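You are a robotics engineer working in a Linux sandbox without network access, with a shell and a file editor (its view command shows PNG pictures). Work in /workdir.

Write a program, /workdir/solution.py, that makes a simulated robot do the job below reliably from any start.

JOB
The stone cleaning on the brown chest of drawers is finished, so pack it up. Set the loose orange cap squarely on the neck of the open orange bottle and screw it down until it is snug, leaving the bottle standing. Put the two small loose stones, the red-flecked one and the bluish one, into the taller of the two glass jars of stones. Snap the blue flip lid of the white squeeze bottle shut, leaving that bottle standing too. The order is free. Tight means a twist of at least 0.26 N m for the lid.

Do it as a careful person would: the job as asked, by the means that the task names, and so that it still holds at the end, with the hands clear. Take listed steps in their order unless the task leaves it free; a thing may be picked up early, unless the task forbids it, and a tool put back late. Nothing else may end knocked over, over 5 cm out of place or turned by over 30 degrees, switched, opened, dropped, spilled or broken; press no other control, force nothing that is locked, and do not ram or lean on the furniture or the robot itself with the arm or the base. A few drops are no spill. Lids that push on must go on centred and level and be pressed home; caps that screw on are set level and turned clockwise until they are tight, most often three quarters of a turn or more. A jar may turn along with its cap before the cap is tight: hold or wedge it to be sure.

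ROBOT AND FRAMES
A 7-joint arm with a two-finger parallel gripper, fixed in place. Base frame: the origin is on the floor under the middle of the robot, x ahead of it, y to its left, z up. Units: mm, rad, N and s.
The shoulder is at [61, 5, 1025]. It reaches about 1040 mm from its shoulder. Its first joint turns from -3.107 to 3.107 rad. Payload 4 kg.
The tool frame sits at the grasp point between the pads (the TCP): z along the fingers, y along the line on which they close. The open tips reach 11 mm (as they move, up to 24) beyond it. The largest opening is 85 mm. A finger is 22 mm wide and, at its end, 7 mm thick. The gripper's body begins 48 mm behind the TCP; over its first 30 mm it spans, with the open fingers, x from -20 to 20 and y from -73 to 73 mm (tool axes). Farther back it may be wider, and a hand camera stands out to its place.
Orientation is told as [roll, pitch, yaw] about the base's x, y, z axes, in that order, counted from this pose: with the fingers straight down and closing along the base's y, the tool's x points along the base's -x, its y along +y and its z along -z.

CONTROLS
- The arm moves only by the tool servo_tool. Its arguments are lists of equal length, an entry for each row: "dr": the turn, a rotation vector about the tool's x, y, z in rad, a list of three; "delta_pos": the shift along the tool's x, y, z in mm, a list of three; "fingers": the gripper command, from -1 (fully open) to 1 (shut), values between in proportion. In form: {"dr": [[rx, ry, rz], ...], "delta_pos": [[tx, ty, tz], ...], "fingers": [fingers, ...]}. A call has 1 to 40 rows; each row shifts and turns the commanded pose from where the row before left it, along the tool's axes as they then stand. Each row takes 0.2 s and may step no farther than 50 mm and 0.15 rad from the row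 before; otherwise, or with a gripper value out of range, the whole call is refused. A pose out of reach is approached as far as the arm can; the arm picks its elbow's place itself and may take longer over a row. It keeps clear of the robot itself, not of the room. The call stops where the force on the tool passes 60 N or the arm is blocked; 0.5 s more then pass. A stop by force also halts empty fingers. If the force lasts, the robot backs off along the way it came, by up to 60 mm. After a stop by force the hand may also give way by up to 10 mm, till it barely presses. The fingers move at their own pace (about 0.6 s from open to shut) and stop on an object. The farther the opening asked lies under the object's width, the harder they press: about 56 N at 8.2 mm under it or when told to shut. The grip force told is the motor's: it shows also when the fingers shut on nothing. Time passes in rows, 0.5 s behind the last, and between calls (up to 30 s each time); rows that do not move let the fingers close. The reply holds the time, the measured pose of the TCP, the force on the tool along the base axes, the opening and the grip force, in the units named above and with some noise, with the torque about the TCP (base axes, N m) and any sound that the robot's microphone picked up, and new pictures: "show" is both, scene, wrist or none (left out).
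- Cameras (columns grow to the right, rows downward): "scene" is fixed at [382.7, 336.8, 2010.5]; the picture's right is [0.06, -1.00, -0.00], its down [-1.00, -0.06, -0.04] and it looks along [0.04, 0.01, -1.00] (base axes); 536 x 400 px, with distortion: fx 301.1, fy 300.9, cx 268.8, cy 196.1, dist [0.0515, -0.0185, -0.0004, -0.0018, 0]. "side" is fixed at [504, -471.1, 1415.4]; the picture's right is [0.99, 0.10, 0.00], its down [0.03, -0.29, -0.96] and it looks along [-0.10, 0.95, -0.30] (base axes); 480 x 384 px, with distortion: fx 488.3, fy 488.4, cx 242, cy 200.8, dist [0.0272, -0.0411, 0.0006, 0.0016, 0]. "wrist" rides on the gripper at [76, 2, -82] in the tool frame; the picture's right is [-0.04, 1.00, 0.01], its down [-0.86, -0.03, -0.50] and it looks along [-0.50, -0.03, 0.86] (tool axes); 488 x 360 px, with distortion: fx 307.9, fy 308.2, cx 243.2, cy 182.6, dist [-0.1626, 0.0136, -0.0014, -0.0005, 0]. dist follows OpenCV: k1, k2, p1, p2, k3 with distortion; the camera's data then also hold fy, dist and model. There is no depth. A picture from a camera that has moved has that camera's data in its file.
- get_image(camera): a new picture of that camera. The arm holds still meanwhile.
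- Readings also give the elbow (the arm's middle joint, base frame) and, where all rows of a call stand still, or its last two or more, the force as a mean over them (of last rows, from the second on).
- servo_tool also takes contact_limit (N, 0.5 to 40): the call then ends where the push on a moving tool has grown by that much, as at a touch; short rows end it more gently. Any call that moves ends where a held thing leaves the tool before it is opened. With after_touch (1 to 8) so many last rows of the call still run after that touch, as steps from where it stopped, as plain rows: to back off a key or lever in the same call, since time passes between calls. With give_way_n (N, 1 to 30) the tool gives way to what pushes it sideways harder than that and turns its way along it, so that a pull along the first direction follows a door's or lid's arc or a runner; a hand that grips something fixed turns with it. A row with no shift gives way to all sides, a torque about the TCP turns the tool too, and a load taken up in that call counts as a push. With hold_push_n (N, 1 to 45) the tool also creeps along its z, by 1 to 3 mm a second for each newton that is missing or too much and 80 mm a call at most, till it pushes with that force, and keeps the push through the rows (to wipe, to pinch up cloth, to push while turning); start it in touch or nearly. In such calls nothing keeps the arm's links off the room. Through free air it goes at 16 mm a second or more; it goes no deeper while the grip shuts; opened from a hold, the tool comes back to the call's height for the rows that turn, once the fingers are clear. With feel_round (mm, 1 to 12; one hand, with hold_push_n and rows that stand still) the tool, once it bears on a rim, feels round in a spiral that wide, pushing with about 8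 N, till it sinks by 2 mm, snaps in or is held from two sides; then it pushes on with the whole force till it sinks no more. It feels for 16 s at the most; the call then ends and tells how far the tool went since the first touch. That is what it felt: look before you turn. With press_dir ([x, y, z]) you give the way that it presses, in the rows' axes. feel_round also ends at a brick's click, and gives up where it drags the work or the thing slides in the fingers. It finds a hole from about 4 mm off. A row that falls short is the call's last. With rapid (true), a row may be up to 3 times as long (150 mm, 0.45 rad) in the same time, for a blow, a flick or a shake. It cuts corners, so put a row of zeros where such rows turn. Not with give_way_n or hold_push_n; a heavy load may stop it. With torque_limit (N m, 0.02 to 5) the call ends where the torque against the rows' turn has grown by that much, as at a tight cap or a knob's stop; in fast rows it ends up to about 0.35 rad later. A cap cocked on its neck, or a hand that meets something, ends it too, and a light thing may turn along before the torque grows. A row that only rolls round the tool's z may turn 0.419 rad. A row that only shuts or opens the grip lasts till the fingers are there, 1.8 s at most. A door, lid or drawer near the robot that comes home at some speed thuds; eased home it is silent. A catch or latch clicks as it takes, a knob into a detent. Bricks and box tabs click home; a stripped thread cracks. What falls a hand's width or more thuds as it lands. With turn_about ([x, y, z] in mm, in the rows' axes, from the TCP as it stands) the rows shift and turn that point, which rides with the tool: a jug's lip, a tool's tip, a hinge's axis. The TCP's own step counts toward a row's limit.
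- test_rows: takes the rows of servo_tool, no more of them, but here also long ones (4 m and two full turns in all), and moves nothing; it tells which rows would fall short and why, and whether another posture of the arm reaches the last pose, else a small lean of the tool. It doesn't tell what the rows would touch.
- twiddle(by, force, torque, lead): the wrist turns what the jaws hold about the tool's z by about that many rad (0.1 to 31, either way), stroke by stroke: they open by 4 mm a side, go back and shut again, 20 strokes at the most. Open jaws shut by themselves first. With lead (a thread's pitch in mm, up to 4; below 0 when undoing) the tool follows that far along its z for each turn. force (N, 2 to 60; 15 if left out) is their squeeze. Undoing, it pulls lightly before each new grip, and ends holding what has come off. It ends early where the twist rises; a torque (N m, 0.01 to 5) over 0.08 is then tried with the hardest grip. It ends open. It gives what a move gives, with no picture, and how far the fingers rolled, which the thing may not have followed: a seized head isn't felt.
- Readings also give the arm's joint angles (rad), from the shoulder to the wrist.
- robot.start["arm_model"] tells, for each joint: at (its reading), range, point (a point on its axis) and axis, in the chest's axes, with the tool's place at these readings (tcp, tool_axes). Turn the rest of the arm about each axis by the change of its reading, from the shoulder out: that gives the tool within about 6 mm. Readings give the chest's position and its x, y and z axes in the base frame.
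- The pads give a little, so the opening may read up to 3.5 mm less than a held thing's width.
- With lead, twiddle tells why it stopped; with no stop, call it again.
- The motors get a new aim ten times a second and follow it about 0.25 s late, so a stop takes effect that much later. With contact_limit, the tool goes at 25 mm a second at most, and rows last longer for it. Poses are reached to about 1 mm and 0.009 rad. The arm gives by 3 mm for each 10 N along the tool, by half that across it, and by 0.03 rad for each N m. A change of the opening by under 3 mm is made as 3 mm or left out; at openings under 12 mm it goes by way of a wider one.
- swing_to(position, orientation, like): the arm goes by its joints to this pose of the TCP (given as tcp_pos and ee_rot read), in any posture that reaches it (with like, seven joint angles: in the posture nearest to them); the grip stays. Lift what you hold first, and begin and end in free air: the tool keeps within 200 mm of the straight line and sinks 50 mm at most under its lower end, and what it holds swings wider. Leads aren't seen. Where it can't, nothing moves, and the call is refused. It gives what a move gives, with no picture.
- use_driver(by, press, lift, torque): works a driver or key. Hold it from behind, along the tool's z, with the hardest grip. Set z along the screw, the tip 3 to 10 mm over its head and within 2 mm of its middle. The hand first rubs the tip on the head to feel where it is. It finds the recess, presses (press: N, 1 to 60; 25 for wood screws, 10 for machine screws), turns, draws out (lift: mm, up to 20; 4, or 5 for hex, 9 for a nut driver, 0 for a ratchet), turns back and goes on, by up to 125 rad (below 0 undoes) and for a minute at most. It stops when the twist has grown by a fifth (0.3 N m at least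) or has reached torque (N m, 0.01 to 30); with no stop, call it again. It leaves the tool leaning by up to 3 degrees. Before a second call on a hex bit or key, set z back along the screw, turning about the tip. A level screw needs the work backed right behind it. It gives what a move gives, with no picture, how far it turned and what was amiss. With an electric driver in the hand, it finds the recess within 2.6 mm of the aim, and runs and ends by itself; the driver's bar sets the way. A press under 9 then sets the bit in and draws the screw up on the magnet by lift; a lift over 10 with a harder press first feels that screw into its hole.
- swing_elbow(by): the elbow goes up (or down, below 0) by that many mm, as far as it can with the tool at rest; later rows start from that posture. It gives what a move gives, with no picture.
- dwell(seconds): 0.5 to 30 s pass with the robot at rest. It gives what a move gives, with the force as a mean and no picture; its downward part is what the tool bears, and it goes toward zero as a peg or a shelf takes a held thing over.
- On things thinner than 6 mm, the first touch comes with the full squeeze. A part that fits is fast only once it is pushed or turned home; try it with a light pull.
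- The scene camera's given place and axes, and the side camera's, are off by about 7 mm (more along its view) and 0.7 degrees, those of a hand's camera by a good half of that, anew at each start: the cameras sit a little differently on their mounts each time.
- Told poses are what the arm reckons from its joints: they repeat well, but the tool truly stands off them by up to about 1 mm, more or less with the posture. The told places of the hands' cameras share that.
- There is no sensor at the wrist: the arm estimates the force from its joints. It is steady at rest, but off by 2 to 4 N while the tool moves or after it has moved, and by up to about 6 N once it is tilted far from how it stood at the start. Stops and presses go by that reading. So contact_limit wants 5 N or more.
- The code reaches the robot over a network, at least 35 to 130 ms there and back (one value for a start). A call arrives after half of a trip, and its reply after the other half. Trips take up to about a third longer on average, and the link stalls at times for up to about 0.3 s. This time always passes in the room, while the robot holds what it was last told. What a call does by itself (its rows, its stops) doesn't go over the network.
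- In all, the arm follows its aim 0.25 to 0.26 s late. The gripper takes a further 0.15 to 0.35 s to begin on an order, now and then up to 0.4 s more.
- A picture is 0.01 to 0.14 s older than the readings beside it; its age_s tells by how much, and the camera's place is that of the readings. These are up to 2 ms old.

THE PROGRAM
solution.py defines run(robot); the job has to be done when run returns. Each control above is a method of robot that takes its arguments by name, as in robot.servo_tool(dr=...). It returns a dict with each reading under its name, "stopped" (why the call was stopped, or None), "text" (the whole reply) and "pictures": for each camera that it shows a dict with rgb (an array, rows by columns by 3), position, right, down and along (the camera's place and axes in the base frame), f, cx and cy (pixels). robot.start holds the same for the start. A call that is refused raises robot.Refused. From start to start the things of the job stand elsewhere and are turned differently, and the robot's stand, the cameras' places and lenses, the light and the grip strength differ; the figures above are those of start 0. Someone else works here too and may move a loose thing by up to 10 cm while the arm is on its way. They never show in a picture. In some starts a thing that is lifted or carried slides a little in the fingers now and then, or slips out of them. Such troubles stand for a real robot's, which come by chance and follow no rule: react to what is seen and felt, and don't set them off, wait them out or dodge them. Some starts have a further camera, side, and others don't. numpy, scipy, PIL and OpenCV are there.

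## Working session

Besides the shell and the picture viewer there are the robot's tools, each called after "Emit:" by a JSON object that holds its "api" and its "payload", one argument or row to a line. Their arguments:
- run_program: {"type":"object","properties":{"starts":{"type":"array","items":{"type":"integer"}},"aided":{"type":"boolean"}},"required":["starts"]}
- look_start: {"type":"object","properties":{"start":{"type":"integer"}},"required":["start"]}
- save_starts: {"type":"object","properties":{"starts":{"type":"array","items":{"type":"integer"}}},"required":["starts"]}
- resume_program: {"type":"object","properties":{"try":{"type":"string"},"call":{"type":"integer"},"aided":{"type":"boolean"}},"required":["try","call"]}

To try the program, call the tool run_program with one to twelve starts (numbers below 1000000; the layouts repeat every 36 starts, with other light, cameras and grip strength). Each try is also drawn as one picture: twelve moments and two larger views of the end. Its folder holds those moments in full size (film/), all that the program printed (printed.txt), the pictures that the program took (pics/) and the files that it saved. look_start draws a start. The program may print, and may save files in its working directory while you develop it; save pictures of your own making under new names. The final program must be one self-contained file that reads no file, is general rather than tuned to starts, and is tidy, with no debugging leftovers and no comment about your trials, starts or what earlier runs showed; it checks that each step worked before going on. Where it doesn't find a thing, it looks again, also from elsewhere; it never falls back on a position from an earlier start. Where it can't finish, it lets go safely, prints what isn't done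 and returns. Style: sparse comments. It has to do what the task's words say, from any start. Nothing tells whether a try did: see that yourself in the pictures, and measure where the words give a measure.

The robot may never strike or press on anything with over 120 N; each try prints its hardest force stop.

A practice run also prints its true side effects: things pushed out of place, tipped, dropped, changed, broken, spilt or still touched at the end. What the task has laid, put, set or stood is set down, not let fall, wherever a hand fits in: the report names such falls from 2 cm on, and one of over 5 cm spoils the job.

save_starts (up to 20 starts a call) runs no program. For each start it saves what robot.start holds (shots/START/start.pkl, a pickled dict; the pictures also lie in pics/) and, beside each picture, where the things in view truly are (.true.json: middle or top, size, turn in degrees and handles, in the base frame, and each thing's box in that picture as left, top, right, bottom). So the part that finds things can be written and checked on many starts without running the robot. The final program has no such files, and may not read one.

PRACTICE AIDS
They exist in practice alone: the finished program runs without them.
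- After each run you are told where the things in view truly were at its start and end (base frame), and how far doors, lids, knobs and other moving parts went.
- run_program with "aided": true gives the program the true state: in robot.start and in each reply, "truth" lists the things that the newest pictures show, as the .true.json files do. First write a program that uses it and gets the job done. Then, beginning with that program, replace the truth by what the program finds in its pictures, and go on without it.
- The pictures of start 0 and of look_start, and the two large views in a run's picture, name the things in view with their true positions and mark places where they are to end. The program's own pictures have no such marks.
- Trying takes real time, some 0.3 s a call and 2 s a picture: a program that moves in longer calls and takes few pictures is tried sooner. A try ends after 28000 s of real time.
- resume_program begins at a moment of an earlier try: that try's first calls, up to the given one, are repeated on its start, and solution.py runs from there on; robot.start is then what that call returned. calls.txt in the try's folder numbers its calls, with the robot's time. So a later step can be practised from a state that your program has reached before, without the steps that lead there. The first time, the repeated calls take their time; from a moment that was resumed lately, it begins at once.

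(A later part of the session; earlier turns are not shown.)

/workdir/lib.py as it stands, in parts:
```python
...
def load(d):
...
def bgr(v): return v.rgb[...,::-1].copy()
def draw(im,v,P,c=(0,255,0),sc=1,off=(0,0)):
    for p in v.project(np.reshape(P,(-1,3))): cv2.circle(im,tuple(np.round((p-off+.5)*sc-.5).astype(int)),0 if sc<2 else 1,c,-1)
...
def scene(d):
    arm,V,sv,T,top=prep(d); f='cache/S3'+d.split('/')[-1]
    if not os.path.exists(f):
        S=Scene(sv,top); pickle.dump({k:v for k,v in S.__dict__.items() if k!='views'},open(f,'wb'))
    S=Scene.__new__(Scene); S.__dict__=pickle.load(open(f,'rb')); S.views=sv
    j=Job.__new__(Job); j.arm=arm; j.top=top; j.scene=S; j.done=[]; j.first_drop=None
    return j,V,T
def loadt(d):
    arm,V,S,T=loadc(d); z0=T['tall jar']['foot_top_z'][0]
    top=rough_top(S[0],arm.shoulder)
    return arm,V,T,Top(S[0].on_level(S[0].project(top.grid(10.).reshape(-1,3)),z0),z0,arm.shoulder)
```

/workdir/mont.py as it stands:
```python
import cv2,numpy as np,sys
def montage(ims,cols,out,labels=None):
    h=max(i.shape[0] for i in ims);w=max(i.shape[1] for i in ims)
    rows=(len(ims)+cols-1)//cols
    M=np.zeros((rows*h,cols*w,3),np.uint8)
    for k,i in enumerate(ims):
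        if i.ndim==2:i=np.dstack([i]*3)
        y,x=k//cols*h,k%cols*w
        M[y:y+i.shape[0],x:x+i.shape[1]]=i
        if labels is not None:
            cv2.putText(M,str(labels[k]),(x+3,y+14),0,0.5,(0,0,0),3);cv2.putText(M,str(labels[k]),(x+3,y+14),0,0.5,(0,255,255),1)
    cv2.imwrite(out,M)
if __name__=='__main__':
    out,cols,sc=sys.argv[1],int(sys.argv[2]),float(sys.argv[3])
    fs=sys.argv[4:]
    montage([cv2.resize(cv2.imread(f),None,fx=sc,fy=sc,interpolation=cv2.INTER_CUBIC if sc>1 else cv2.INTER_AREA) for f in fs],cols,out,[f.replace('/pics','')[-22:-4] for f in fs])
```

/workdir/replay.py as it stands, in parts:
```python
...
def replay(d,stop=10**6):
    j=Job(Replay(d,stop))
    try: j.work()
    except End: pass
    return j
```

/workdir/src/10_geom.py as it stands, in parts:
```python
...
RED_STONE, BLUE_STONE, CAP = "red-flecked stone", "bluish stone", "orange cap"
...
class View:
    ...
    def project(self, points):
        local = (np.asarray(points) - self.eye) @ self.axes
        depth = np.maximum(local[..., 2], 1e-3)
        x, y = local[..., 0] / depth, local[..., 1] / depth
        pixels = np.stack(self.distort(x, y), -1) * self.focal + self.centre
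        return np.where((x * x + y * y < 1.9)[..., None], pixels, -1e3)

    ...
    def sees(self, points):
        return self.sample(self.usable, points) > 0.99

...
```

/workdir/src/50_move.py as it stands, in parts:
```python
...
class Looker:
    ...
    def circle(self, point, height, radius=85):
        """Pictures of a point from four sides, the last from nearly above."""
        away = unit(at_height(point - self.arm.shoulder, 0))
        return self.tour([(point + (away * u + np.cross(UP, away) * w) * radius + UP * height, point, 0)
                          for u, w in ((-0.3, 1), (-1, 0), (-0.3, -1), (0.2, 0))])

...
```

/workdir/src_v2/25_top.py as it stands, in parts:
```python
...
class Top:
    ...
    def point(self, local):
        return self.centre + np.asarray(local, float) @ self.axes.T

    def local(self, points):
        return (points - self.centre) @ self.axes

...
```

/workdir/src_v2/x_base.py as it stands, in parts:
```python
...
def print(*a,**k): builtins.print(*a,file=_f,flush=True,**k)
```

```bash
cd /workdir; cat src/25_top.py src/27_room.py src/35_map.py src/45_scene.py src/x_log.py
```

```text
# ---------------------------------------------------------------- the chest's top

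def disc(radius):
    return cv2.getStructuringElement(cv2.MORPH_ELLIPSE, (2 * radius + 1,) * 2)


def morph(mask, operation, radius):
    return cv2.morphologyEx(mask.astype(np.uint8), operation, disc(radius)) > 0


def largest(mask, weights=None, share=1.0):
    """The biggest patch of a mask, and any others that have this share of its size."""
    labels, count = ndimage.label(mask)
    if not count:
        return mask
    sizes = ndimage.sum(mask if weights is None else weights, labels, range(1, count + 1))
    return np.isin(labels, 1 + np.flatnonzero(sizes >= share * sizes.max()))


def log_colour(rgb, blur=0.7):
    """Per pixel: redness log(R/G), blueness log(B/G) and log brightness."""
    r, g, b = np.log(cv2.GaussianBlur(rgb.astype(np.float32), (0, 0), blur) + 6).transpose(2, 0, 1)
    return np.dstack([r - g, b - g, (r + g) / 2])


class Top:
    """The chest's top: a level rectangle whose second axis points to the wall behind it."""

    def __init__(self, points, z, shoulder):
        (x, y), size, angle = cv2.minAreaRect(points[:, :2].astype(np.float32))
        self.z = z
        self.centre = np.array([x, y, z])
        back = heading(np.radians(angle) + (np.pi / 2 if size[0] > size[1] else 0))
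        self.back = back if back @ (self.centre - shoulder) > 0 else -back
        self.along = np.cross(self.back, UP)
        self.axes = np.column_stack([self.along, self.back, UP])
        self.half = np.array([max(size), min(size)]) / 2

    def rise_to(self, z):
        self.z = self.centre[2] = z

    def point(self, local):
        return self.centre + np.asarray(local, float) @ self.axes.T

    def local(self, points):
        return (points - self.centre) @ self.axes

    def grid(self, step, margin=0.0):
        x, y = (np.arange(-half, half, s) for half, s in zip(self.half + margin, np.broadcast_to(step, 2)))
        return self.point(np.stack(np.meshgrid(x, y, [0.0], indexing="ij"), -1)[:, :, 0])

    def holds(self, points, margin=0.0):
        return np.all(np.abs(self.local(points)[..., :2]) < self.half - margin, -1)


def rough_top(scene, shoulder):
    """The big brown patch in the overhead picture, put at a common furniture height."""
    rows, columns = np.indices(scene.rgb.shape[:2])
    central = np.exp(-((columns - scene.centre[0]) ** 2 + (rows - scene.centre[1]) ** 2) / (2 * 130.0 ** 2))
    colour = log_colour(scene.rgb, 1.5)
    warmth = 3 * colour[..., 0] - colour[..., 1]
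    wood = morph(warmth > 0.5 * np.percentile(warmth[central > 0.7], 80), cv2.MORPH_OPEN, 2)
    wood = ndimage.binary_fill_holes(morph(wood, cv2.MORPH_CLOSE, 3))
    wood = largest(morph(wood, cv2.MORPH_OPEN, 8), central, 0.25)
    if wood.sum() < 3000:
        raise Trouble("the chest of drawers is not in view")
    z = 800.0
    return Top(scene.on_level(np.argwhere(wood)[::5, ::-1], z), z, shoulder)


class Room:
    """Distances to the robot's mast, to the two walls of the chest's corner and to whatever stands on it."""

    CELL = 4.0

    def __init__(self, top, heights):
        """`heights` gives, for points of the top, how high above them things reach."""
        self.top = top
        self.low = np.array([-top.half[0] - 220, -top.half[1] - 220, -30.0])
        high = np.array([top.half[0] + 40, top.half[1] + 40, 500.0])
        x, y, z = (np.arange(lo, hi, self.CELL) for lo, hi in zip(self.low, high))
        local = np.stack(np.meshgrid(x, y, [0.0], indexing="ij"), -1)[:, :, 0]
        grid = top.point(local)
        level = heights(grid)
        level = np.where(level > 0, level, -25.0)
        level[np.any(local[..., :2] > top.half + 10, -1) | near(grid, MAST, 40)] = np.inf
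        self.distance = (ndimage.distance_transform_edt(z > level[..., None]).astype(np.float32) - 0.5) * self.CELL

    def gaps(self, positions, axes, body):
        """The body's least distance from anything, for each of these poses."""
        turns = self.top.axes.T @ axes / self.CELL
        starts = (self.top.local(positions) - self.low) / self.CELL
        parts = ((turns[i:i + 500] @ body.T + starts[i:i + 500, :, None]).swapaxes(0, 1)
                 for i in range(0, max(len(starts), 1), 500))
        return np.concatenate([ndimage.map_coordinates(self.distance, cells, order=1, mode="nearest").min(1)
                               for cells in parts])

    def clearance(self, poses, body):
        return self.gaps(*map(np.array, zip(*poses)), body).min()


def ceiling(top, points):
    """How high anything on the chest may reach: the picture at the wall is taller than the rest."""
    return np.where(top.local(points)[..., 1] > top.half[1] - 110, 0.41, 0.35) * top.z * top.holds(points, -30)


# ---------------------------------------------------------------- what stands on the chest

def classify(view, top):
    """Sort a picture's pixels by how their colour differs from the wood's."""
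    colour = log_colour(view.rgb)
    grid = top.grid(6.0, -20)
    samples = view.sample(colour, grid)[view.sees(grid)]
    samples = samples[(samples[:, 0] > 0.15) & (samples[:, 1] < 0.03) & (samples[:, 1] > -0.55)]
    view.tint = colour - np.median(samples if len(samples) > 50 else colour.reshape(-1, 3), 0)
    red, blue, light = cv2.GaussianBlur(view.tint, (0, 0), 0.7).transpose(2, 0, 1)
    view.pale = 0.82 * blue - 0.57 * red
    pink = 0.57 * blue + 0.82 * red
    view.pink = np.where(view.rgb[..., 0] > 240, np.maximum(pink, 0), pink)
    odd = (view.pale < -0.13) | (view.pale > 0.21) | (np.abs(view.pink) > 0.06)
    wood = (~odd & view.usable).astype(np.float32)
    lighter, bluer = (c - cv2.blur(c * wood, (81, 81)) / (cv2.blur(wood, (81, 81)) + 1e-3) for c in (light, blue))
    odd |= lighter > 0.3
    view.bare = ~morph(morph(odd, cv2.MORPH_OPEN, 1), cv2.MORPH_CLOSE, 2) & view.usable
    view.orange = 0.5 * np.clip(light, 0, 0.5) - blue > 0.33
    view.warm = odd & (view.pale < 0.05) & (blue < 0.1)
    view.stony = (~view.bare | (bluer > 0.08)) & (view.tint[..., 1] > 0)
    view.blue = blue > 0.55
    view.grey = (view.pale > 0.24) & (np.abs(pink + 0.08) < 0.17) & ~view.blue
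    whitish = (view.pale > np.where(odd, 0.06, 0.17)) & (view.pale < 0.52)
    view.plush = morph(whitish | (pink > 0.2) & (blue > 0.1) & (blue < 0.45), cv2.MORPH_CLOSE, 3)


def share(views, kind, points, weights=None):
    """Of the pictures that see each point, the share that show this kind of pixel there."""
    hits, seen = 0.0, 1e-6
    for view in views:
        values = view.sample(np.dstack([getattr(view, kind) * view.usable, view.usable]), points)
        weight = 1.0 if weights is None else weights(view, points)
        hits, seen = hits + weight * values[..., 0], seen + weight * values[..., 1]
    return hits / (np.maximum(seen, min(3, len(views))) if weights is None else seen)


def steepness(view, points):
    return np.exp(-(norm((points - view.eye)[..., :2]) / (view.eye - points)[..., 2] / 0.45) ** 2) + 1e-3


def exact_top(views, top, shoulder):
    grid = top.grid(4.0, (150, 100))
    wood = morph(share(views, "bare", grid) > 0.5, cv2.MORPH_OPEN, 4)
    return Top(grid[wood & largest(morph(wood, cv2.MORPH_CLOSE, 6), share=0.3)], top.z, shoulder)


class Scene:
    """Where the things of the job are, and how high the rest may reach."""

    def __init__(self, views, top, capped=False):
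        self.top, self.views = top, list(views)
        self.jars = find_jars(views, top)
        self.mouth = find_bottle(views, top, capped)
        self.lid = find_lid(views, top)
        self.urn = find_urn(views, top)
        self.small = find_small(views, top, self.jars)
        self.known = [(place, 25) for place in self.small.values()] + [(jar, jar[3] + 14) for jar in self.jars]
        if self.urn is not None:
            self.known.append((self.urn, self.urn[3] + 14))
        if self.mouth is not None:
            self.yaw = bottle_yaw(views, top, self.mouth, np.arange(-0.2, 3.4, 0.05))
            self.known += [(self.mouth[:3] + heading(self.yaw) * side, 50) for side in (-22, 22)]

    def clutter(self, grid):
        """Heights of what has no model: pale and orange things reach as high as nearly all pictures show them."""
        views, top, inside = self.views, self.top, self.top.holds(grid, 10)
        taken = (share(views, "bare", grid, steepness) < 0.5) & inside
        for place, radius in self.known:
            taken &= ~near(grid, place, radius)
        taken = ndimage.binary_fill_holes(morph(taken, cv2.MORPH_OPEN, 3))
        taken |= morph(taken, cv2.MORPH_DILATE, 5) & ~inside
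        brown = morph(taken & (share(views, "plush", grid + 30 * UP, steepness) < 0.3), cv2.MORPH_OPEN, 5)
        brown = morph(brown, cv2.MORPH_DILATE, 5)
        heights = np.where(brown, 0.205 * top.z, 36.0) * taken
        levels = np.arange(42.0, 0.42 * top.z, 6.0)
        if taken.any():
            points = grid[taken][:, None] + UP * levels[:, None]
            seen = np.maximum(share(views, "usable", points), 0.3)
            shown = np.maximum(share(views, "plush", points) * ~brown[taken][:, None], share(views, "orange", points))
            solid = (shown > 0.84 * seen) & (levels < ceiling(top, points))
            heights[taken] = np.maximum(heights[taken], (solid * (levels + 8)).max(1))
        return heights

    def heights(self, grid, without, give):
        """`give` shrinks, by so many cells, the things that may be brushed without harm."""
        def posts(rows):
            return np.max([heights] + [tall * near(grid, place, radius) for place, radius, tall in rows], 0)

        z, heights = self.top.z, self.clutter(grid)
        if self.urn is not None:
            heights = posts((self.urn, part * self.urn[3], tall * z)
                            for part, tall in ((1, 0.14), (0.8, 0.155), (0.52, 0.22), (0.2, 0.26)))
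        if self.lid is not None:
            heights[near(grid, self.lid, 65) & (heights > 0.205 * z)] = 0.205 * z
        firm = [(place, 19, 24) for name, place in self.small.items() if name != without]
        firm += [(jar, jar[3], tall * jar[3]) for jar, tall in zip(self.jars, JAR_HEIGHTS)][without == JAR:]
        if self.lid is not None and without != LID:
            firm.append((self.lid, 45, self.lid[2] + 55 - z))
        if self.mouth is not None:
            tall = self.mouth[2] - z
            oval = np.abs((grid - self.mouth[:3]) @ rot(UP * self.yaw))[..., :2] / [0.215 * tall, 0.136 * tall]
            heights = np.maximum(heights, 0.8 * tall * (np.sum(oval ** 2.5, -1) < 1))
            firm += [(self.mouth, 22, tall + 24), (self.mouth, 28, tall - 15)] * (without != BOTTLE)
        heights = cv2.erode(heights, disc(give))
        return posts(firm)

    def room(self, without=None, give=0):
        return Room(self.top, lambda grid: self.heights(grid, without, give))


import pickle, builtins
_f=open('out.txt','w')
def print(*a,**k):
    builtins.print(*a,file=_f,flush=True,**k)
    if str(a[0])[0] not in "#@" and not str(a[0]).endswith(": done"): builtins.print(str(a[0])[:90],*a[1:])
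np.set_printoptions(precision=2,suppress=True,linewidth=200)
LOG=[]; TRUTH={}; TAG=['']
class Spy:
    def __init__(s,r):
        s._r=r; s.start=r.start; s.Refused=r.Refused; s._note('start',{},r.start)
    def _note(s,n,k,o):
        LOG.append((n,TAG[0],k,o))
        for t in o.get('truth') or []: TRUTH[t['name']]=t
    def __getattr__(s,n):
        def f(**k):
            o=getattr(s._r,n)(**k); s._note(n,k,o); return o
        return f
_run=run
def run(robot):
    try: _run(Spy(robot))
    except Exception:
        import traceback; print(traceback.format_exc()); builtins.print('EXCEPTION')
    finally: pickle.dump(LOG,open('log.pkl','wb'))
TN={RED_STONE:'jasper stone',BLUE_STONE:'sodalite stone',CAP:'lid',BOTTLE:'cleaner bottle',JAR:'tall jar',LID:'cream cleanser flip lid'}
def dev(f):
    def g(*a):
        if TRUTH:
            try: f(*a)
            except KeyError as e: print('dev?',e)
    return g
def _c(n): return np.array(TRUTH[TN[n]]['centre'])
@dev
def dev_scene(j):
    s=j.scene
    print('@ z',j.top.z-TRUTH['tall jar']['foot_top_z'][0],j.top.half.round(),{n[:3]:int(norm((p[:3]-_c(n))[:2])) for n,p in [*s.small.items(),(BOTTLE,s.mouth),(LID,s.lid)]+[(JAR,p) for p in s.jars[:1]] if p is not None})
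@dev
def dev_err(n,p): print('@ err',n[:8],p[:2]-_c(n)[:2])
@dev
def dev_held(j,n,foot):
    j.robot.get_image(camera='wrist'); t=TRUTH[TN[n]]
    print('@ held',(_c(n)-j.arm.position)@j.arm.axes-foot,t['tilt'],j.arm.width)
@dev
def dev_jar(j,n):
    a=_c(n); o=j.robot.get_image(camera='wrist'); t=TRUTH['tall jar']; rim=at_height(t['centre'],t['foot_top_z'][1]-.268*t['size'][2]); R=rot(UP*np.radians(t['yaw']+122))
    F=[f for f in o['truth'] if f['name']=='field stone' and norm((f['centre']-rim)[:2])<50]
    print('@ JAR k%.2f'%(t['size'][2]/225),((a-rim)@R).round(),'to',[((_c(k)-rim)@R).round() for k in (RED_STONE,BLUE_STONE) if k==n or k in j.done],'stack',[(*((f['centre']-rim)@R).round().astype(int).tolist()[:2],f['tilt']) for f in sorted(F,key=lambda f:-f['centre'][2])])
B0=[]
def dev_turn(j,total):
    B0.append(TRUTH['cleaner bottle']['yaw']); a=j.arm
    j.robot.get_image(camera='wrist'); b=TRUTH['cleaner bottle']; d=np.degrees(wrap(np.radians(B0[0]-b['yaw']))); m=-a.moment@a.axes[:,2]
    print('%d:%d%s'%(np.degrees(total),m*100,'/%d'%d if abs(d)>.5 else ''),end=' ')
    return abs(d)>14 or m>.8
@dev
def dev_bottle(j):
    j.robot.get_image(camera='wrist'); b=TRUTH['cleaner bottle']; c=TRUTH['lid']
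    print('@ bottle',b['centre'],b['yaw'],b['tilt'],'cap',c['centre'],c['yaw'],c['tilt'])
@dev
def dev_lid(j):
    j.robot.get_image(camera='wrist'); b=TRUTH['cream cleanser']
    print('@ lid',TRUTH[TN[LID]]['now'],b['centre'],b['yaw'],b['tilt'])
TW=[]
def dev_twist(s,angle,push):
    a=s.arm
    if push!=10: TW.append('%d:%d'%(a.force[2],100*(a.moment+np.cross(a.position-s.cap(),a.force)/1000)[2]))
    if push==0: print('# tw',*TW,'sunk %.1f'%(s.level-s.cap()[2]),'G',a.reply['gripper_force'])
```

```bash
cd /workdir; cat src/40_find.py; cat lib.py replay.py; cat runs/025_start51/out.txt
```

```text
def peaks(score, grid, count, apart):
    """The best places of a map with their scores, this far from each other at least."""
    score, found = score.copy(), []
    for _ in range(count):
        best = np.unravel_index(np.argmax(score), score.shape)
        if score[best] <= 0:
            break
        found.append((grid[best], score[best]))
        score[near(grid, grid[best], apart)] = 0
    return found


def search(score, guess, spread, rounds=14, count=300):
    """Maximise a score that takes rows of parameters, by drawing ever closer round the best rows."""
    random = np.random.default_rng(0)
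    spread = np.asarray(spread, float)
    rows = guess + spread * random.uniform(-1, 1, (4 * count, len(spread)))
    for turn in range(rounds):
        scores = score(rows)
        best = rows[np.argsort(-scores)[:count // 12]]
        scatter = 0.6 * best.std(0) + 0.15 * spread * 0.65 ** turn
        rows = np.vstack([best, random.choice(best, count) + scatter * random.normal(size=(count, len(spread)))])
    return best[0], scores.max()


def ring_score(views, contrast, rows, gap, depth=0.0):
    """How well level circles (x, y, z, radius), or drums this deep under them, lie on an edge.

    `contrast` rates the step in tint from outside to inside."""
    spokes, total, seen = heading(around(40)), 0.0, 0.0
    for view in views:
        image = np.dstack([view.tint, view.usable])
        near_side = (view.eye - rows[:, :3]) @ spokes.T > rows[:, 3:]
        centres = rows[:, None, :3] - UP * depth * near_side[..., None]
        inner, outer = (view.sample(image, centres + spokes * (rows[:, 3, None, None] + side * gap))
                        for side in (-1, 1))
        usable = inner[..., 3] * outer[..., 3] > 0.99
        total, seen = total + (contrast(inner[..., :3] - outer[..., :3]) * usable).sum(1), seen + usable.sum(1)
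    return total / np.maximum(seen, 28 * min(len(views), 4))


def fit_ring(views, contrast, guess, spread, gaps=(2.5, 0.8), depth=0.0):
    for gap in gaps:
        guess, score = search(lambda rows: ring_score(views, contrast, rows, gap, depth), guess, spread)
        spread = np.minimum(spread, gap)
    return guess, ring_score(views, contrast, guess[None], max(gap, 2.0), depth)[0]


def greyer(step):
    return np.tanh((0.82 * step[..., 1] - 0.57 * step[..., 0]) / 0.2)


def more_orange(step):
    return np.tanh((step[..., 2] - step[..., 1]) / 0.8)


def warmer(step):
    return np.tanh(step @ [1, -0.6, 0.6] / 0.2)


def warm_edge(step):
    return (np.tanh(norm(step) / 0.25) + warmer(step / 2)) / 2


def hollow(step):
    return np.tanh((norm(step * [1, 0.6, 0.5]) - 0.7 * step[..., 2]) / 0.7)


def find_jars(views, top):
    """Columns of grey stones that stand in a grey ring of glass, as (x, y, top of the stones, radius)."""
    grid = top.grid(4.0, -40)
    spokes = heading(around(16))
    column = np.mean([share(views, "grey", grid + UP * h) for h in (20, 45, 70, 95)], 0)
    column = cv2.GaussianBlur(column, (0, 0), 3) - cv2.GaussianBlur(column, (0, 0), 12)
    jars = []
    for place, _ in peaks(column, grid, 6, 70):
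        ring, score = fit_ring(views, greyer, [*place[:2], top.z + 4, 55], [12, 12, 0, 13], (3.0,))
        within = ring_score(views, greyer, ring * [[1, 1, 1, part] for part in (0.72, 0.76, 0.8)], 3.0).min()
        jars.append((min(score, 0.2 - within), ring))
    jars = sorted(jars, key=lambda jar: -jar[0])
    print("#", [round(float(j[0]), 2) for j in jars])
    levels = np.arange(40, 240, 3.0)
    for _, ring in jars[:2]:
        solid = share(views, "grey", ring[:3] + spokes * 14 + UP * levels[:, None, None]).mean(1)
        ring[2] += levels[np.argmax(np.cumsum(solid - 0.8 * solid[:20].mean()))]
    return sorted([ring for score, ring in jars[:2] if score > 0.2], key=lambda ring: -ring[2] - 4 * ring[3])


def shows_stack(view, jar):
    """Whether a picture from above has the pale stones in the middle of this jar."""
    middle = jar[:3] + np.vstack([heading(around(16)) * radius for radius in (8, 14, 20)])
    print("# jar", np.median(view.sample(view.pale, middle)))
    return np.median(view.sample(view.pale, middle)) > 0.14


def find_bottle(views, top, capped):
    """The mouth above the tallest orange thing, as (x, y, z, radius)."""
    grid = top.grid(4.0, -10)
    column = np.mean([share(views, "orange", grid + UP * top.z * h) for h in (0.19, 0.22, 0.25, 0.27)], 0)
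    contrast, cap = (more_orange, [0, 0, 20, 3]) if capped else (hollow, 0)
    mouths = []
    for place, filled in peaks(cv2.GaussianBlur(column, (0, 0), 3), grid, 3, 60):
        guess = np.array([*place[:2], 1.29 * top.z, 0.0213 * top.z]) + cap
        ring, score = fit_ring(views, contrast, guess, [14, 14, 20 * (not capped), 3 * (not capped)], (4.0, 2.0))
        mouths.append((score * filled, ring - cap))
    print("#", [round(float(j[0]), 2) for j in mouths])
    score, ring = max(mouths, key=lambda mouth: mouth[0], default=(0, None))
    return ring if score > 0.12 else None


def bottle_surface(height):
    """Points and normals of an oval bottle with round shoulders, its long side along x."""
    levels, spokes = np.r_[0, np.linspace(0.005, 0.86, 40)], heading(around(120))
    spokes /= np.sum(np.abs(spokes) ** 2.5, 1, keepdims=True) ** 0.4
    taper = np.interp(levels, [0, 0.005, 0.03, 0.66, 0.73, 0.8, 0.94], [0.3, 0.1, 0, 0, 0.1, 0.32, 1])[:, None, None]
    points = height * (spokes * ((1 - taper) * [0.215, 0.134, 0] + taper * 0.072) + UP * levels[:, None, None])
    return points, unit(np.cross(np.gradient(points, axis=1), np.gradient(points, axis=0)))


def bottle_yaw(views, top, mouth, yaws):
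    """Which bearing of the bottle's long side puts its outline, give or take 4 mm, best on the pictures' edges."""
    foot = at_height(mouth, top.z)
    points, normals = bottle_surface(mouth[2] - top.z)
    scores, shifts = np.zeros(len(yaws)), np.arange(-4.5, 5, 1.5)
    for view in views:
        image = np.dstack([view.tint, view.usable])
        feet = foot + shifts[:, None, None] * unit(np.cross(UP, view.axes[:, 0]))
        for i, yaw in enumerate(yaws):
            turn = rot(UP * yaw)
            facing = np.sum(normals * ((view.eye - foot) @ turn - points), -1) > 0
            outline = facing & ~(np.roll(facing, 1, 1) & np.roll(facing, -1, 1) & np.roll(facing, 1, 0))
            places, gaps = feet + points[outline] @ turn.T, np.multiply.outer([[2], [4]], normals[outline] @ turn.T)
            inner, outer = view.sample(image, places - gaps), view.sample(image, places + gaps)
            edge = (np.tanh(norm((inner - outer)[..., :3]) / 0.6) - 0.4) * inner[..., 3] * outer[..., 3]
            scores[i] += np.max(edge.mean((0, 2)) * (1 - (shifts / 14) ** 2))
    return yaws[np.argmax(ndimage.gaussian_filter1d(scores, 0.04 / abs(yaws[1] - yaws[0])))]


def find_urn(views, top):
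    """The widest ring of the round wooden urn, which is lower than the bottle."""
    grid = top.grid(6.0)
    column = np.mean([share(views, "warm", grid + UP * h) for h in (30, 60, 90)], 0)
    column = cv2.GaussianBlur(column - share(views, "orange", grid + UP * 0.21 * top.z), (0, 0), 4)
    rings = [fit_ring(views, warmer, [*place[:2], 1.105 * top.z, 0.072 * top.z], [28, 28, 0, 5], (5.0, 2.5), 20)
             for place, _ in peaks(column, grid, 3, 100)]
    print("# urn", [round(float(j[1]), 2) for j in rings])
    ring, score = max(rings, key=lambda fit: fit[1] - abs(fit[0][3] / top.z - 0.074) * 8, default=(None, 0))
    return ring if score > 0.25 else None


def find_lid(views, top):
    """The middle of a small blue thing at a bottle's height, above something white."""
    grid = top.grid(6.0, -20)[:, :, None] + UP * np.arange(0.2, 0.31, 0.01)[:, None] * top.z
    blue = share(views, "blue", grid)
    blue = ndimage.gaussian_filter(blue, (1.5, 1.5, 1)) - ndimage.gaussian_filter(blue, (9, 9, 1))
    place, score = (peaks(blue, grid, 1, 0) + [(None, 0)])[0]
    print("#", [round(float(j[1]), 2) for j in peaks(blue, grid, 2, 80)])
    return place if score > 0.2 else None


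def spot_looks(view, grid, step):
    """For each place of a grid: the tint and speckle of a stone-sized spot, and how much bare wood lies round it."""
    def mean(image, radius):
        kernel = disc(round(radius / step)).astype(np.float32)
        return cv2.filter2D(image, -1, kernel / kernel.sum())

    light = view.tint[..., 2]
    speckle = np.abs(light - cv2.GaussianBlur(light, (0, 0), 2))
    image = view.sample(np.dstack([view.tint, speckle, view.usable, view.bare]), grid)
    rim = (mean(image[..., 4:], 36) * 36 ** 2 - mean(image[..., 4:], 26) * 26 ** 2) / (36 ** 2 - 26 ** 2)
    return np.dstack([mean(image[..., :5], 10), rim[..., 1] / np.maximum(rim[..., 0], 0.5)]).transpose(2, 0, 1)


def ramp(value, zero, one):
    return np.clip((value - zero) / (one - zero), 0, 1)


def find_small(views, top, jars):
    """The likeliest places of the cap and the stones, for those that are seen."""
    grid = top.grid(2.0, 5) + UP * 12
    scores, seen = 0.0, 0.0
    for view in views:
        red, blue, light, speckle, usable, alone = spot_looks(view, grid, 2.0)
        stone = ramp(speckle, 0.015, 0.05) * ramp(light, -0.35, -0.1)
        looks = [stone * ramp(blue, 0.05, 0.12) * ramp(red, -0.25, -0.16) * ramp(red, 0.15, 0.05)
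                 * ramp(0.57 * blue + 0.82 * red, -0.04, 0.01),
                 stone * ramp(blue, 0.15, 0.25) * ramp(blue, 0.7, 0.55) * ramp(red, -0.18, -0.26),
                 ramp(0.5 * light - blue, 0.3, 0.45) * ramp(light, 0.1, 0.3) * ramp(speckle, 0.1, 0.06)]
        weight = (usable > 0.98) * np.sqrt(steepness(view, grid))
        scores, seen = scores + np.array(looks + [ramp(alone, 0.2, 0.7)]) * weight, seen + weight
    *scores, alone = scores / np.maximum(seen, 0.8)
    for jar in jars:
        alone *= ~near(grid, jar, jar[3] + 5)
    halo = disc(16) - np.pad(disc(14), 2)
    found = {}
    for name, score in zip((RED_STONE, BLUE_STONE, CAP), scores):
        score = cv2.GaussianBlur(score, (0, 0), 2.5)
        best = peaks((score - 0.7 * cv2.dilate(score, halo)) * alone, grid, 2, 40)
        print("#", [round(float(j[1]), 2) for j in best])
        if best and best[0][1] > 0.35:
            weight = score * (norm(grid - best[0][0]) < 22)
            found[name] = np.tensordot(weight, grid, 2) / weight.sum()
    return found


def fit_stone(views, top, place):
    """The points of the speckled patch near this place in close pictures."""
    offsets = np.arange(-45.0, 46)
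    grid = at_height(place, top.z + 11) + combinations(offsets, offsets, [0]).reshape(91, 91, 3)
    odd = morph(share(views, "stony", grid, steepness) > 0.6, cv2.MORPH_CLOSE, 3)
    kernel = np.pad(disc(13), 11) / disc(13).sum() - 0.7 * (disc(24) - np.pad(disc(19), 5)) / (np.pi * 215)
    match = cv2.filter2D(odd.astype(np.float32), -1, kernel) * near(grid, place, 16)
    for middle, score in peaks(match, grid, 1, 0):
        print("# stone", round(float(score), 2))
        if score > 0.5:
            return grid[morph(odd, cv2.MORPH_OPEN, 4) & near(grid, middle, 21)]
    raise Trouble("it is not where it was seen")


def lid_outline(lid):
    """Points on the collar and on the flap of a lid (x, y, z of the collar's top, radius, hinge bearing, opening)."""
    centre, radius, out = lid[:3], lid[3], heading(lid[4])
    ring = heading(around(20)) * radius
    flap = np.vstack([ring, ring + UP * 0.4 * radius]) - out * 1.05 * radius
    return (centre + np.vstack([ring, ring - UP * 0.85 * radius]),
            centre + out * 1.05 * radius + flap @ rot(np.cross(UP, out) * lid[5]).T)


def fit_lid(views, guess, spread):
    """The lid whose outline best covers the blue patches, and how well it does."""
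    patches = []
    for view in views:
        zone = view.cover(np.asarray(guess[:3]) + box_points([(-65, 65), (-65, 65), (-15, 40)], 200)) & view.usable
        if zone.any():
            x, y, w, h = cv2.boundingRect(zone.astype(np.uint8))
            blue = ramp(view.tint[..., 1], 0.3, 0.6)
            patches.append((view, (x, y), ((2 * blue - 1) * zone)[y:y + h, x:x + w].astype(np.float32)))

    def overlap(lid):
        parts, total, area = lid_outline(lid), 0.0, 1.0
        for view, corner, blue in patches:
            mask = np.zeros(blue.shape, np.uint8)
            for part in parts:
                pixels = np.round((view.project(part) - corner) * 16).astype(np.int32)
                cv2.fillConvexPoly(mask, cv2.convexHull(pixels), 1, shift=4)
            count = cv2.countNonZero(mask)
            total, area = total + cv2.mean(blue, mask)[0] * count, area + count
        return total, area

    lid, _ = search(lambda rows: np.array([overlap(row)[0] for row in rows]), guess, spread, 18, 120)
    return lid, np.divide(*overlap(lid))


import pickle,glob,sys,time,os
for f in sorted(glob.glob('/workdir/src/[0-9]*.py')): exec(compile(open(f).read(),f,'exec'))
from mont import montage
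np.set_printoptions(precision=1,suppress=True,linewidth=200)
def load(d):
    L=pickle.load(open(d+'/log.pkl','rb'))
    class R: start=L[0][3]
    arm=Arm(R); V=[]; T={}; S=[]
    for n,tag,k,o in L:
        if 'tcp_pos' in o: arm.read(o)
        for t in o.get('truth') or []: T[t['name']]=t
        for c,p in o['pictures'].items():
            v=View(p); v.width=arm.width; v.tag=tag; v.T=dict(T); v.pose=arm.pose
            if c=='wrist': v.mask_fingers(*arm.pose,arm.width); V.append(v)
            if c=='scene': S.append(v)
    return arm,V,S,T
def runs(p): return sorted(glob.glob(f'/workdir/runs/{p}*'),key=lambda d:(d.split('_start')[0],int(d.split('start')[-1])))
def bgr(v): return v.rgb[...,::-1].copy()
def draw(im,v,P,c=(0,255,0),sc=1,off=(0,0)):
    for p in v.project(np.reshape(P,(-1,3))): cv2.circle(im,tuple(np.round((p-off+.5)*sc-.5).astype(int)),0 if sc<2 else 1,c,-1)
def loadc(d):
    arm,V,S,T=load(d)
    f=d+'/mount.npy'; f='/workdir/cache/'+d.split('/')[-1]+'.npy'; os.makedirs('/workdir/cache',exist_ok=True)
    if not os.path.exists(f):
        c=Calibration()
        for v in V[1:30]: c.add(v)
        c.solve(); np.save(f,c.mount)
    m=np.load(f)
    for v in V: v.correct(m); v.usable[:]=True; v.mask_fingers(*v.pose,v.width)
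    return arm,V,S,T
def prep(d):
    arm,V,S,T=loadc(d); z0=T['tall jar']['foot_top_z'][0]
    top=rough_top(S[0],arm.shoulder)
    top=Top(S[0].on_level(S[0].project(top.grid(10.).reshape(-1,3)),z0),z0,arm.shoulder)
    sv=[v for v in V if v.tag in('first','survey')]
    for v in V: classify(v,top)
    top=exact_top(sv,top,arm.shoulder)
    return arm,V,sv,T,top
def tbox(t,g=0,k=1):
    s=np.array(t['size'])/2*k+g
    return np.array(t['centre'])+box_points([(-a,a) for a in s],30)@rot(UP*np.radians(t['yaw'])).T
def scene(d):
    arm,V,sv,T,top=prep(d); f='cache/S3'+d.split('/')[-1]
    if not os.path.exists(f):
        S=Scene(sv,top); pickle.dump({k:v for k,v in S.__dict__.items() if k!='views'},open(f,'wb'))
    S=Scene.__new__(Scene); S.__dict__=pickle.load(open(f,'rb')); S.views=sv
    j=Job.__new__(Job); j.arm=arm; j.top=top; j.scene=S; j.done=[]; j.first_drop=None
    return j,V,T
def loadt(d):
    arm,V,S,T=loadc(d); z0=T['tall jar']['foot_top_z'][0]
    top=rough_top(S[0],arm.shoulder)
    return arm,V,T,Top(S[0].on_level(S[0].project(top.grid(10.).reshape(-1,3)),z0),z0,arm.shoulder)
"""replay.py: Replay(d) is a fake robot that returns the logged replies in order."""
from lib import *
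import lib,re
class End(BaseException): pass
class Replay:
    class Refused(Exception): pass
    def __init__(s,d,stop=10**6):
        s.L=[l for l in pickle.load(open(d+'/log.pkl','rb'))[:stop] if l[0]!='get_image']; s.start=s.L[0][3]; s.i=0
    def __getattr__(s,n):
        def f(**k):
            if s.i+1>=len(s.L): raise End
            if s.L[s.i+1][0]!=n:
                if n=='swing_to': raise s.Refused
                print('MISMATCH',s.i,n); raise End
            s.i+=1; return s.L[s.i][3]
        return f
lib.TAG=['']
for n in set(re.findall(r'dev_\w+',open('/workdir/src/60_job.py').read())): setattr(lib,n,lambda *a:None)
def replay(d,stop=10**6):
    j=Job(Replay(d,stop))
    try: j.work()
    except End: pass
    return j
# [0.32, 0.3, 0.15, 0.09, 0.08, -0.01]
# [0.63, 0.11, 0.12]
# [0.79, 0.12]
# urn [0.33, 0.59, 0.3]
# [0.75, 0.17]
# [0.68, 0.55]
# [0.58, 0.06]
@ z 2.5 [542. 219.] {'red': 0, 'blu': 256, 'ora': 0, 'fli': 32, 'tal': 2}
# mouth 0.8603354236370887
@ err orange b [-1.02  0.71]
# cap [ 0.11  0.73  0.   -0.27] 0.6810675621032715
@ err orange c [-1.63  0.58]
# plan 60.18176381297551 [ 4.01 -0.15  0.    0.    6.  ] 16.0 [-0.43  0.41  0.    1.86 -0.19  0.85 -1.71]
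# give 0
# cap [-0.18 -0.93 -0.   -0.5 ] 0.7052408695220947
# offset [ 0.25 -0.29  0.  ]
@ err orange c [-1.38  0.29]
# width 42.5
# slid -1.75
# mouth close 20 [ 0.06 -0.19] 0.8159704029153191
# seat [0. 0.] 16.51915323030221 15.0
@ bottle [423.0, -36.0, 1007.0] -13.0 0 cap [423.0, -36.0, 1135.0] 49.0 0
# lags 19 0 1 1 1 0 0 0 -1 1 1 0 -1 -1 0 0 6 23 -23 -2 5.399999999999999
# tw 51:-17 48:38 5:-12 sunk 2.3 G 72.9
@ bottle [423.0, -35.0, 1007.0] -10.0 0 cap [423.0, -35.0, 1132.0] 142.0 0
# stone 0.96
@ err red-flec [-0.59 -1.2 ]
# plan 52 [2.53 0.   0.   0.   3.  ] 26.3 [0.23 0.27 0.   2.08 0.   0.8  2.3 ]
# give 0
# stone 0.97
# offset [0. 0. 0.]
@ err red-flec [-0.59 -1.2 ]
# touch -5.4787193895001565 False
# width 26.8
# drop (np.float64(0.1), np.float32(82.783104))
# jar 0.33704507
# rim 5.55668086228934 26.5
@ JAR k1.13 [-15.  -2.  11.] to [array([-15.,  -2.,  11.])] stack [(-1, 3, 0), (1, -5, 0), (1, 3, 0), (-3, -5, 0), (1, -1, 0), (1, 1, 0)]
# stone 0.48
bluish stone: it is not where it was seen
# [0.32, 0.28, 0.15, 0.11, 0.11, 0.11]
# [0.23, 0.03, 0.03]
# [0.38, 0.06]
# urn [0.58, 0.22, 0.22]
# [0.13, 0.1]
# [0.81, 0.58]
# [0.08, 0.06]
@ z 2.5 [542. 219.] {'blu': 3, 'ora': 2, 'fli': 23, 'tal': 1}
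# stone 0.99
@ err bluish s [-2.   -1.71]
# plan 52 [ 3.23 -0.32  0.    0.    3.  ] -1.2 [0.31 0.92 0.   0.91 0.08 1.   2.89]
# plan 43 [ 0.96  0.88 -0.05  0.    2.4 ] 2.8 [ 0.01  0.84  0.    1.44 -1.31  0.67  1.95]
# give 0
# stone 1.0
# offset [0. 0. 0.]
@ err bluish s [-2.   -1.71]
# touch -4.387814351041243 False
# width 28.8
# drop (np.float64(0.0), np.float32(98.29037))
# jar 0.31962377
# rim -0.8047146948845239 28.8
@ JAR k1.13 [ -11.  -44. -167.] to [array([-23.,   1.,  11.]), array([ -11.,  -44., -167.])] stack [(-1, 3, 0), (1, -3, 0), (1, 3, 0), (-3, -5, 0), (1, -1, 0), (1, 1, 0)]
# lid [ 485.74 -309.4  1112.64   11.1     7.57    0.82] 0.12174210479057197
flip lid: the blue lid is not where it was seen
# [0.37, 0.28, 0.2, 0.17, 0.15, 0.07]
# [0.17, 0.08, 0.03]
# [0.31, 0.09]
# urn [0.69, 0.21, 0.17]
# [0.14, 0.08]
# [0.7, 0.42]
# [0.09, 0.09]
@ z 2.5 [542. 219.] {'blu': 422, 'ora': 6, 'fli': 23, 'tal': 0}
# lid [ 487.66 -308.01 1114.75   12.4    13.31   -0.25] 0.06263674467334647
flip lid: the blue lid is not where it was seen
# [0.3, 0.28, 0.16, 0.15, 0.15, 0.07]
# [0.26, 0.14, 0.03]
# [0.31, 0.09]
# urn [0.61, 0.27, 0.17]
# [0.13, 0.07]
# [0.65, 0.2]
# [0.05, 0.04]
@ z 2.5 [542. 219.] {'blu': 422, 'ora': 4, 'fli': 4, 'tal': 0}
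# lid [ 489.65 -308.7  1104.35   11.64    0.16    0.19] 0.0214735080084828
flip lid: the blue lid is not where it was seen
# [0.32, 0.26, 0.17, 0.11, 0.1, 0.09]
# [0.23, 0.03, 0.03]
# [0.38, 0.06]
# urn [0.58, 0.22, 0.22]
# [0.1, 0.09]
# [0.61, 0.25]
# [0.08, 0.05]
@ z 2.5 [542. 219.] {'blu': 422, 'ora': 2, 'fli': 23, 'tal': 1}
# lid [ 487.9  -308.49 1112.15   12.84    7.78    0.12] 0.0694919525937265
flip lid: the blue lid is not where it was seen
# [0.37, 0.29, 0.18, 0.15, 0.1, 0.1]
# [0.16, 0.08, 0.05]
# [0.32, 0.09]
# urn [0.69, 0.21, 0.16]
# [0.12, 0.09]
# [0.68, 0.43]
# [0.09, 0.08]
@ z 2.5 [542. 219.] {'blu': 422, 'ora': 2, 'fli': 23, 'tal': 0}
# lid [ 487.17 -308.6  1118.43   12.83   -8.86   -0.1 ] 0.052701909432818425
flip lid: the blue lid is not where it was seen
# [0.3, 0.29, 0.15, 0.15, 0.13, 0.11]
# [0.26, 0.14, 0.03]
# [0.31, 0.07]
# urn [0.61, 0.29, 0.26]
# [0.14, 0.07]
# [0.63, 0.22]
# [0.05, 0.05]
@ z 2.5 [542. 219.] {'blu': 422, 'ora': 4, 'fli': 4, 'tal': 0}
# lid [ 491.33 -307.2  1093.21   11.91    1.13    0.73] 0.04225507480270706
flip lid: the blue lid is not where it was seen
orange cap: done
red-flecked stone: done
bluish stone: done
flip lid: NOT done
```

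```bash
cd /workdir; cat > t61.py <<'E'
from lib import *
d='runs/025_start51'
arm,V,T,top=loadt(d)
T0=V[14].T
for n,t in T0.items(): print(n,t['centre'],t['size'],t.get('yaw'))
idx=[i for i,v in enumerate(V) if v.tag==BLUE_STONE]
print(idx[:6])
ims=[cv2.resize(bgr(V[i]),None,fx=1.6,fy=1.6) for i in idx[:2]]
cv2.imwrite('o.png',np.hstack(ims))
E
python3 t61.py
```

```text
cleaner bottle [423.0, -36.0, 1007.0] [107.0, 67.0, 268.0] -13.0
jasper stone [387.0, 79.0, 885.0] [37.0, 30.0, 23.0] -64.0
tall jar [584.0, 137.0, 1000.0] [125.0, 122.0, 254.0] 168.0
sodalite stone [771.0, 204.0, 884.0] [34.0, 32.0, 22.0] -164.0Traceback (most recent call last):
  File "/workdir/t61.py", line 5, in <module>
    for n,t in T0.items(): print(n,t['centre'],t['size'],t.get('yaw'))
                                               ~^^^^^^^^
KeyError: 'size'
```

View /workdir/o.png

```text
The path /workdir/o.png does not exist. Please provide a valid path.
```

```bash
cd /workdir; sed -i "s/print(n,t\['centre'\],t\['size'\]/print(n,t.get('centre'),t.get('size')/" t61.py; python3 t61.py
```

```text
cleaner bottle [423.0, -36.0, 1007.0] [107.0, 67.0, 268.0] -13.0
jasper stone [387.0, 79.0, 885.0] [37.0, 30.0, 23.0] -64.0
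tall jar [584.0, 137.0, 1000.0] [125.0, 122.0, 254.0] 168.0
sodalite stone [771.0, 204.0, 884.0] [34.0, 32.0, 22.0] -164.0
cream cleanser flip lid [500.0, -304.0, 1102.0] None None
field stone [580.0, 134.0, 1013.0] [67.0, 67.0, 30.0] -35.0
short jar [567.0, -80.0, 965.0] [108.0, 105.0, 184.0] 141.0
lid [463.0, -135.0, 886.0] [43.0, 43.0, 26.0] 173.0
cream cleanser [502.0, -268.0, 979.0] [83.0, 48.0, 212.0] 176.0
mounted sketch [737.0, -14.0, 1031.0] [284.0, 82.0, 315.0] -100.0
sock rabbit [665.0, 303.0, 1001.0] [142.0, 90.0, 256.0] -162.0
baseball glove [550.0, -466.0, 961.0] [110.0, 239.0, 175.0] 176.0
wooden urn [509.0, 414.0, 973.0] [130.0, 130.0, 200.0] 176.0
model car [675.0, -280.0, 886.0] [75.0, 32.0, 26.0] 176.0
[52, 53, 54, 55, 56, 57]
```

View /workdir/o.png

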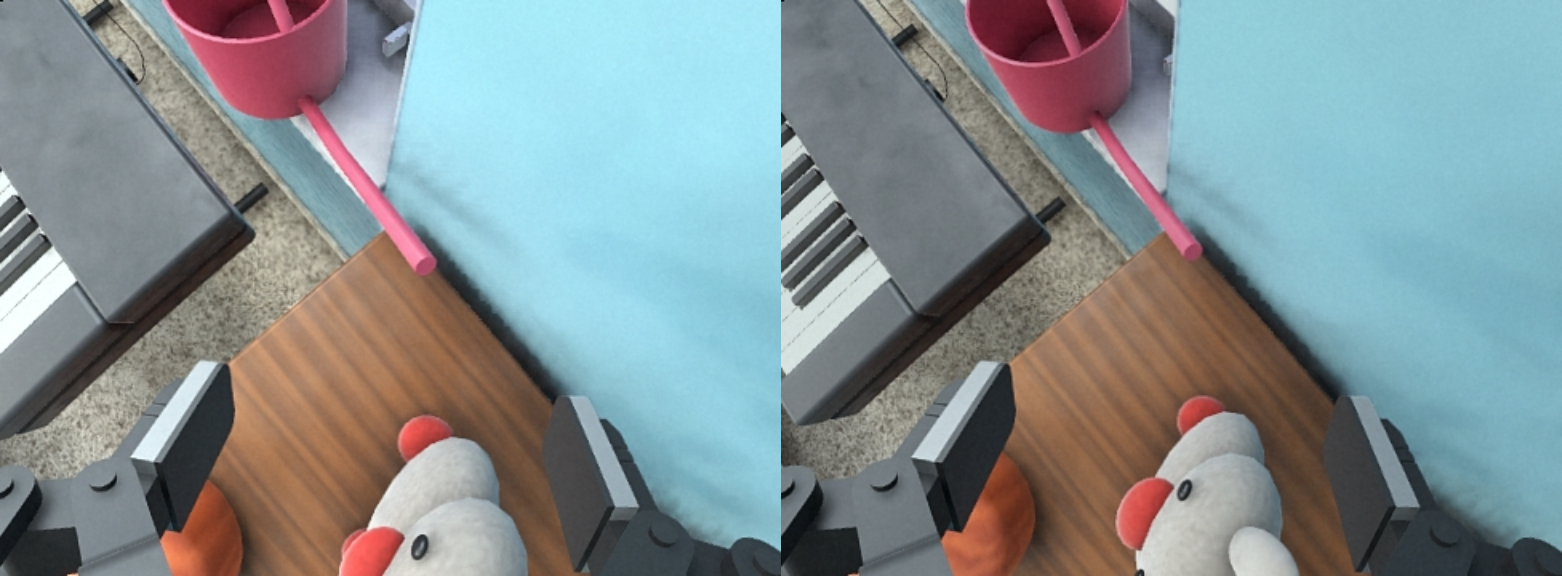

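```bash
cd /workdir; cat > t61.py <<'E'
from replay import *
d='runs/025_start51'
L=pickle.load(open(d+'/log.pkl','rb'))
n=[i for i,l in enumerate(L) if l[1]==CAP][0]
j=replay(d,n+1)
print(j.scene.small, j.top.half, j.top.local(j.scene.small[BLUE_STONE]))
p=j.scene.small[BLUE_STONE]
ims=[]
for v in j.scene.views:
    if v.sees(p[None])[0]:
        im=bgr(v); c=v.project(p).round().astype(int)
        draw(im,v,j.top.point(np.array([[a,b,0] for a in np.linspace(-1,1,100)*j.top.half[0] for b in (-j.top.half[1],j.top.half[1])]+[[a,b,0] for b in np.linspace(-1,1,50)*j.top.half[1] for a in (-j.top.half[0],j.top.half[0])])))
        cv2.circle(im,tuple(c),12,(0,0,255),1); ims.append(im)
while len(ims)%3: ims.append(ims[0]*0)
cv2.imwrite('o.png',np.vstack([np.hstack(ims[i:i+3]) for i in range(0,min(len(ims),9),3)]))
E
python3 t61.py
```

```text
# [0.32, 0.3, 0.15, 0.09, 0.08, -0.01]
# [0.63, 0.11, 0.12]
# [0.79, 0.12]
# urn [0.33, 0.59, 0.3]
# [0.75, 0.17]
# [0.68, 0.55]
# [0.58, 0.06]
{'red-flecked stone': array([386.7,  78.5, 887.5]), 'bluish stone': array([807.5, 457.9, 887.5]), 'orange cap': array([ 461.3, -135.1,  887.5])} [541.9 218.9] [-539.1  214.5   12. ]
```

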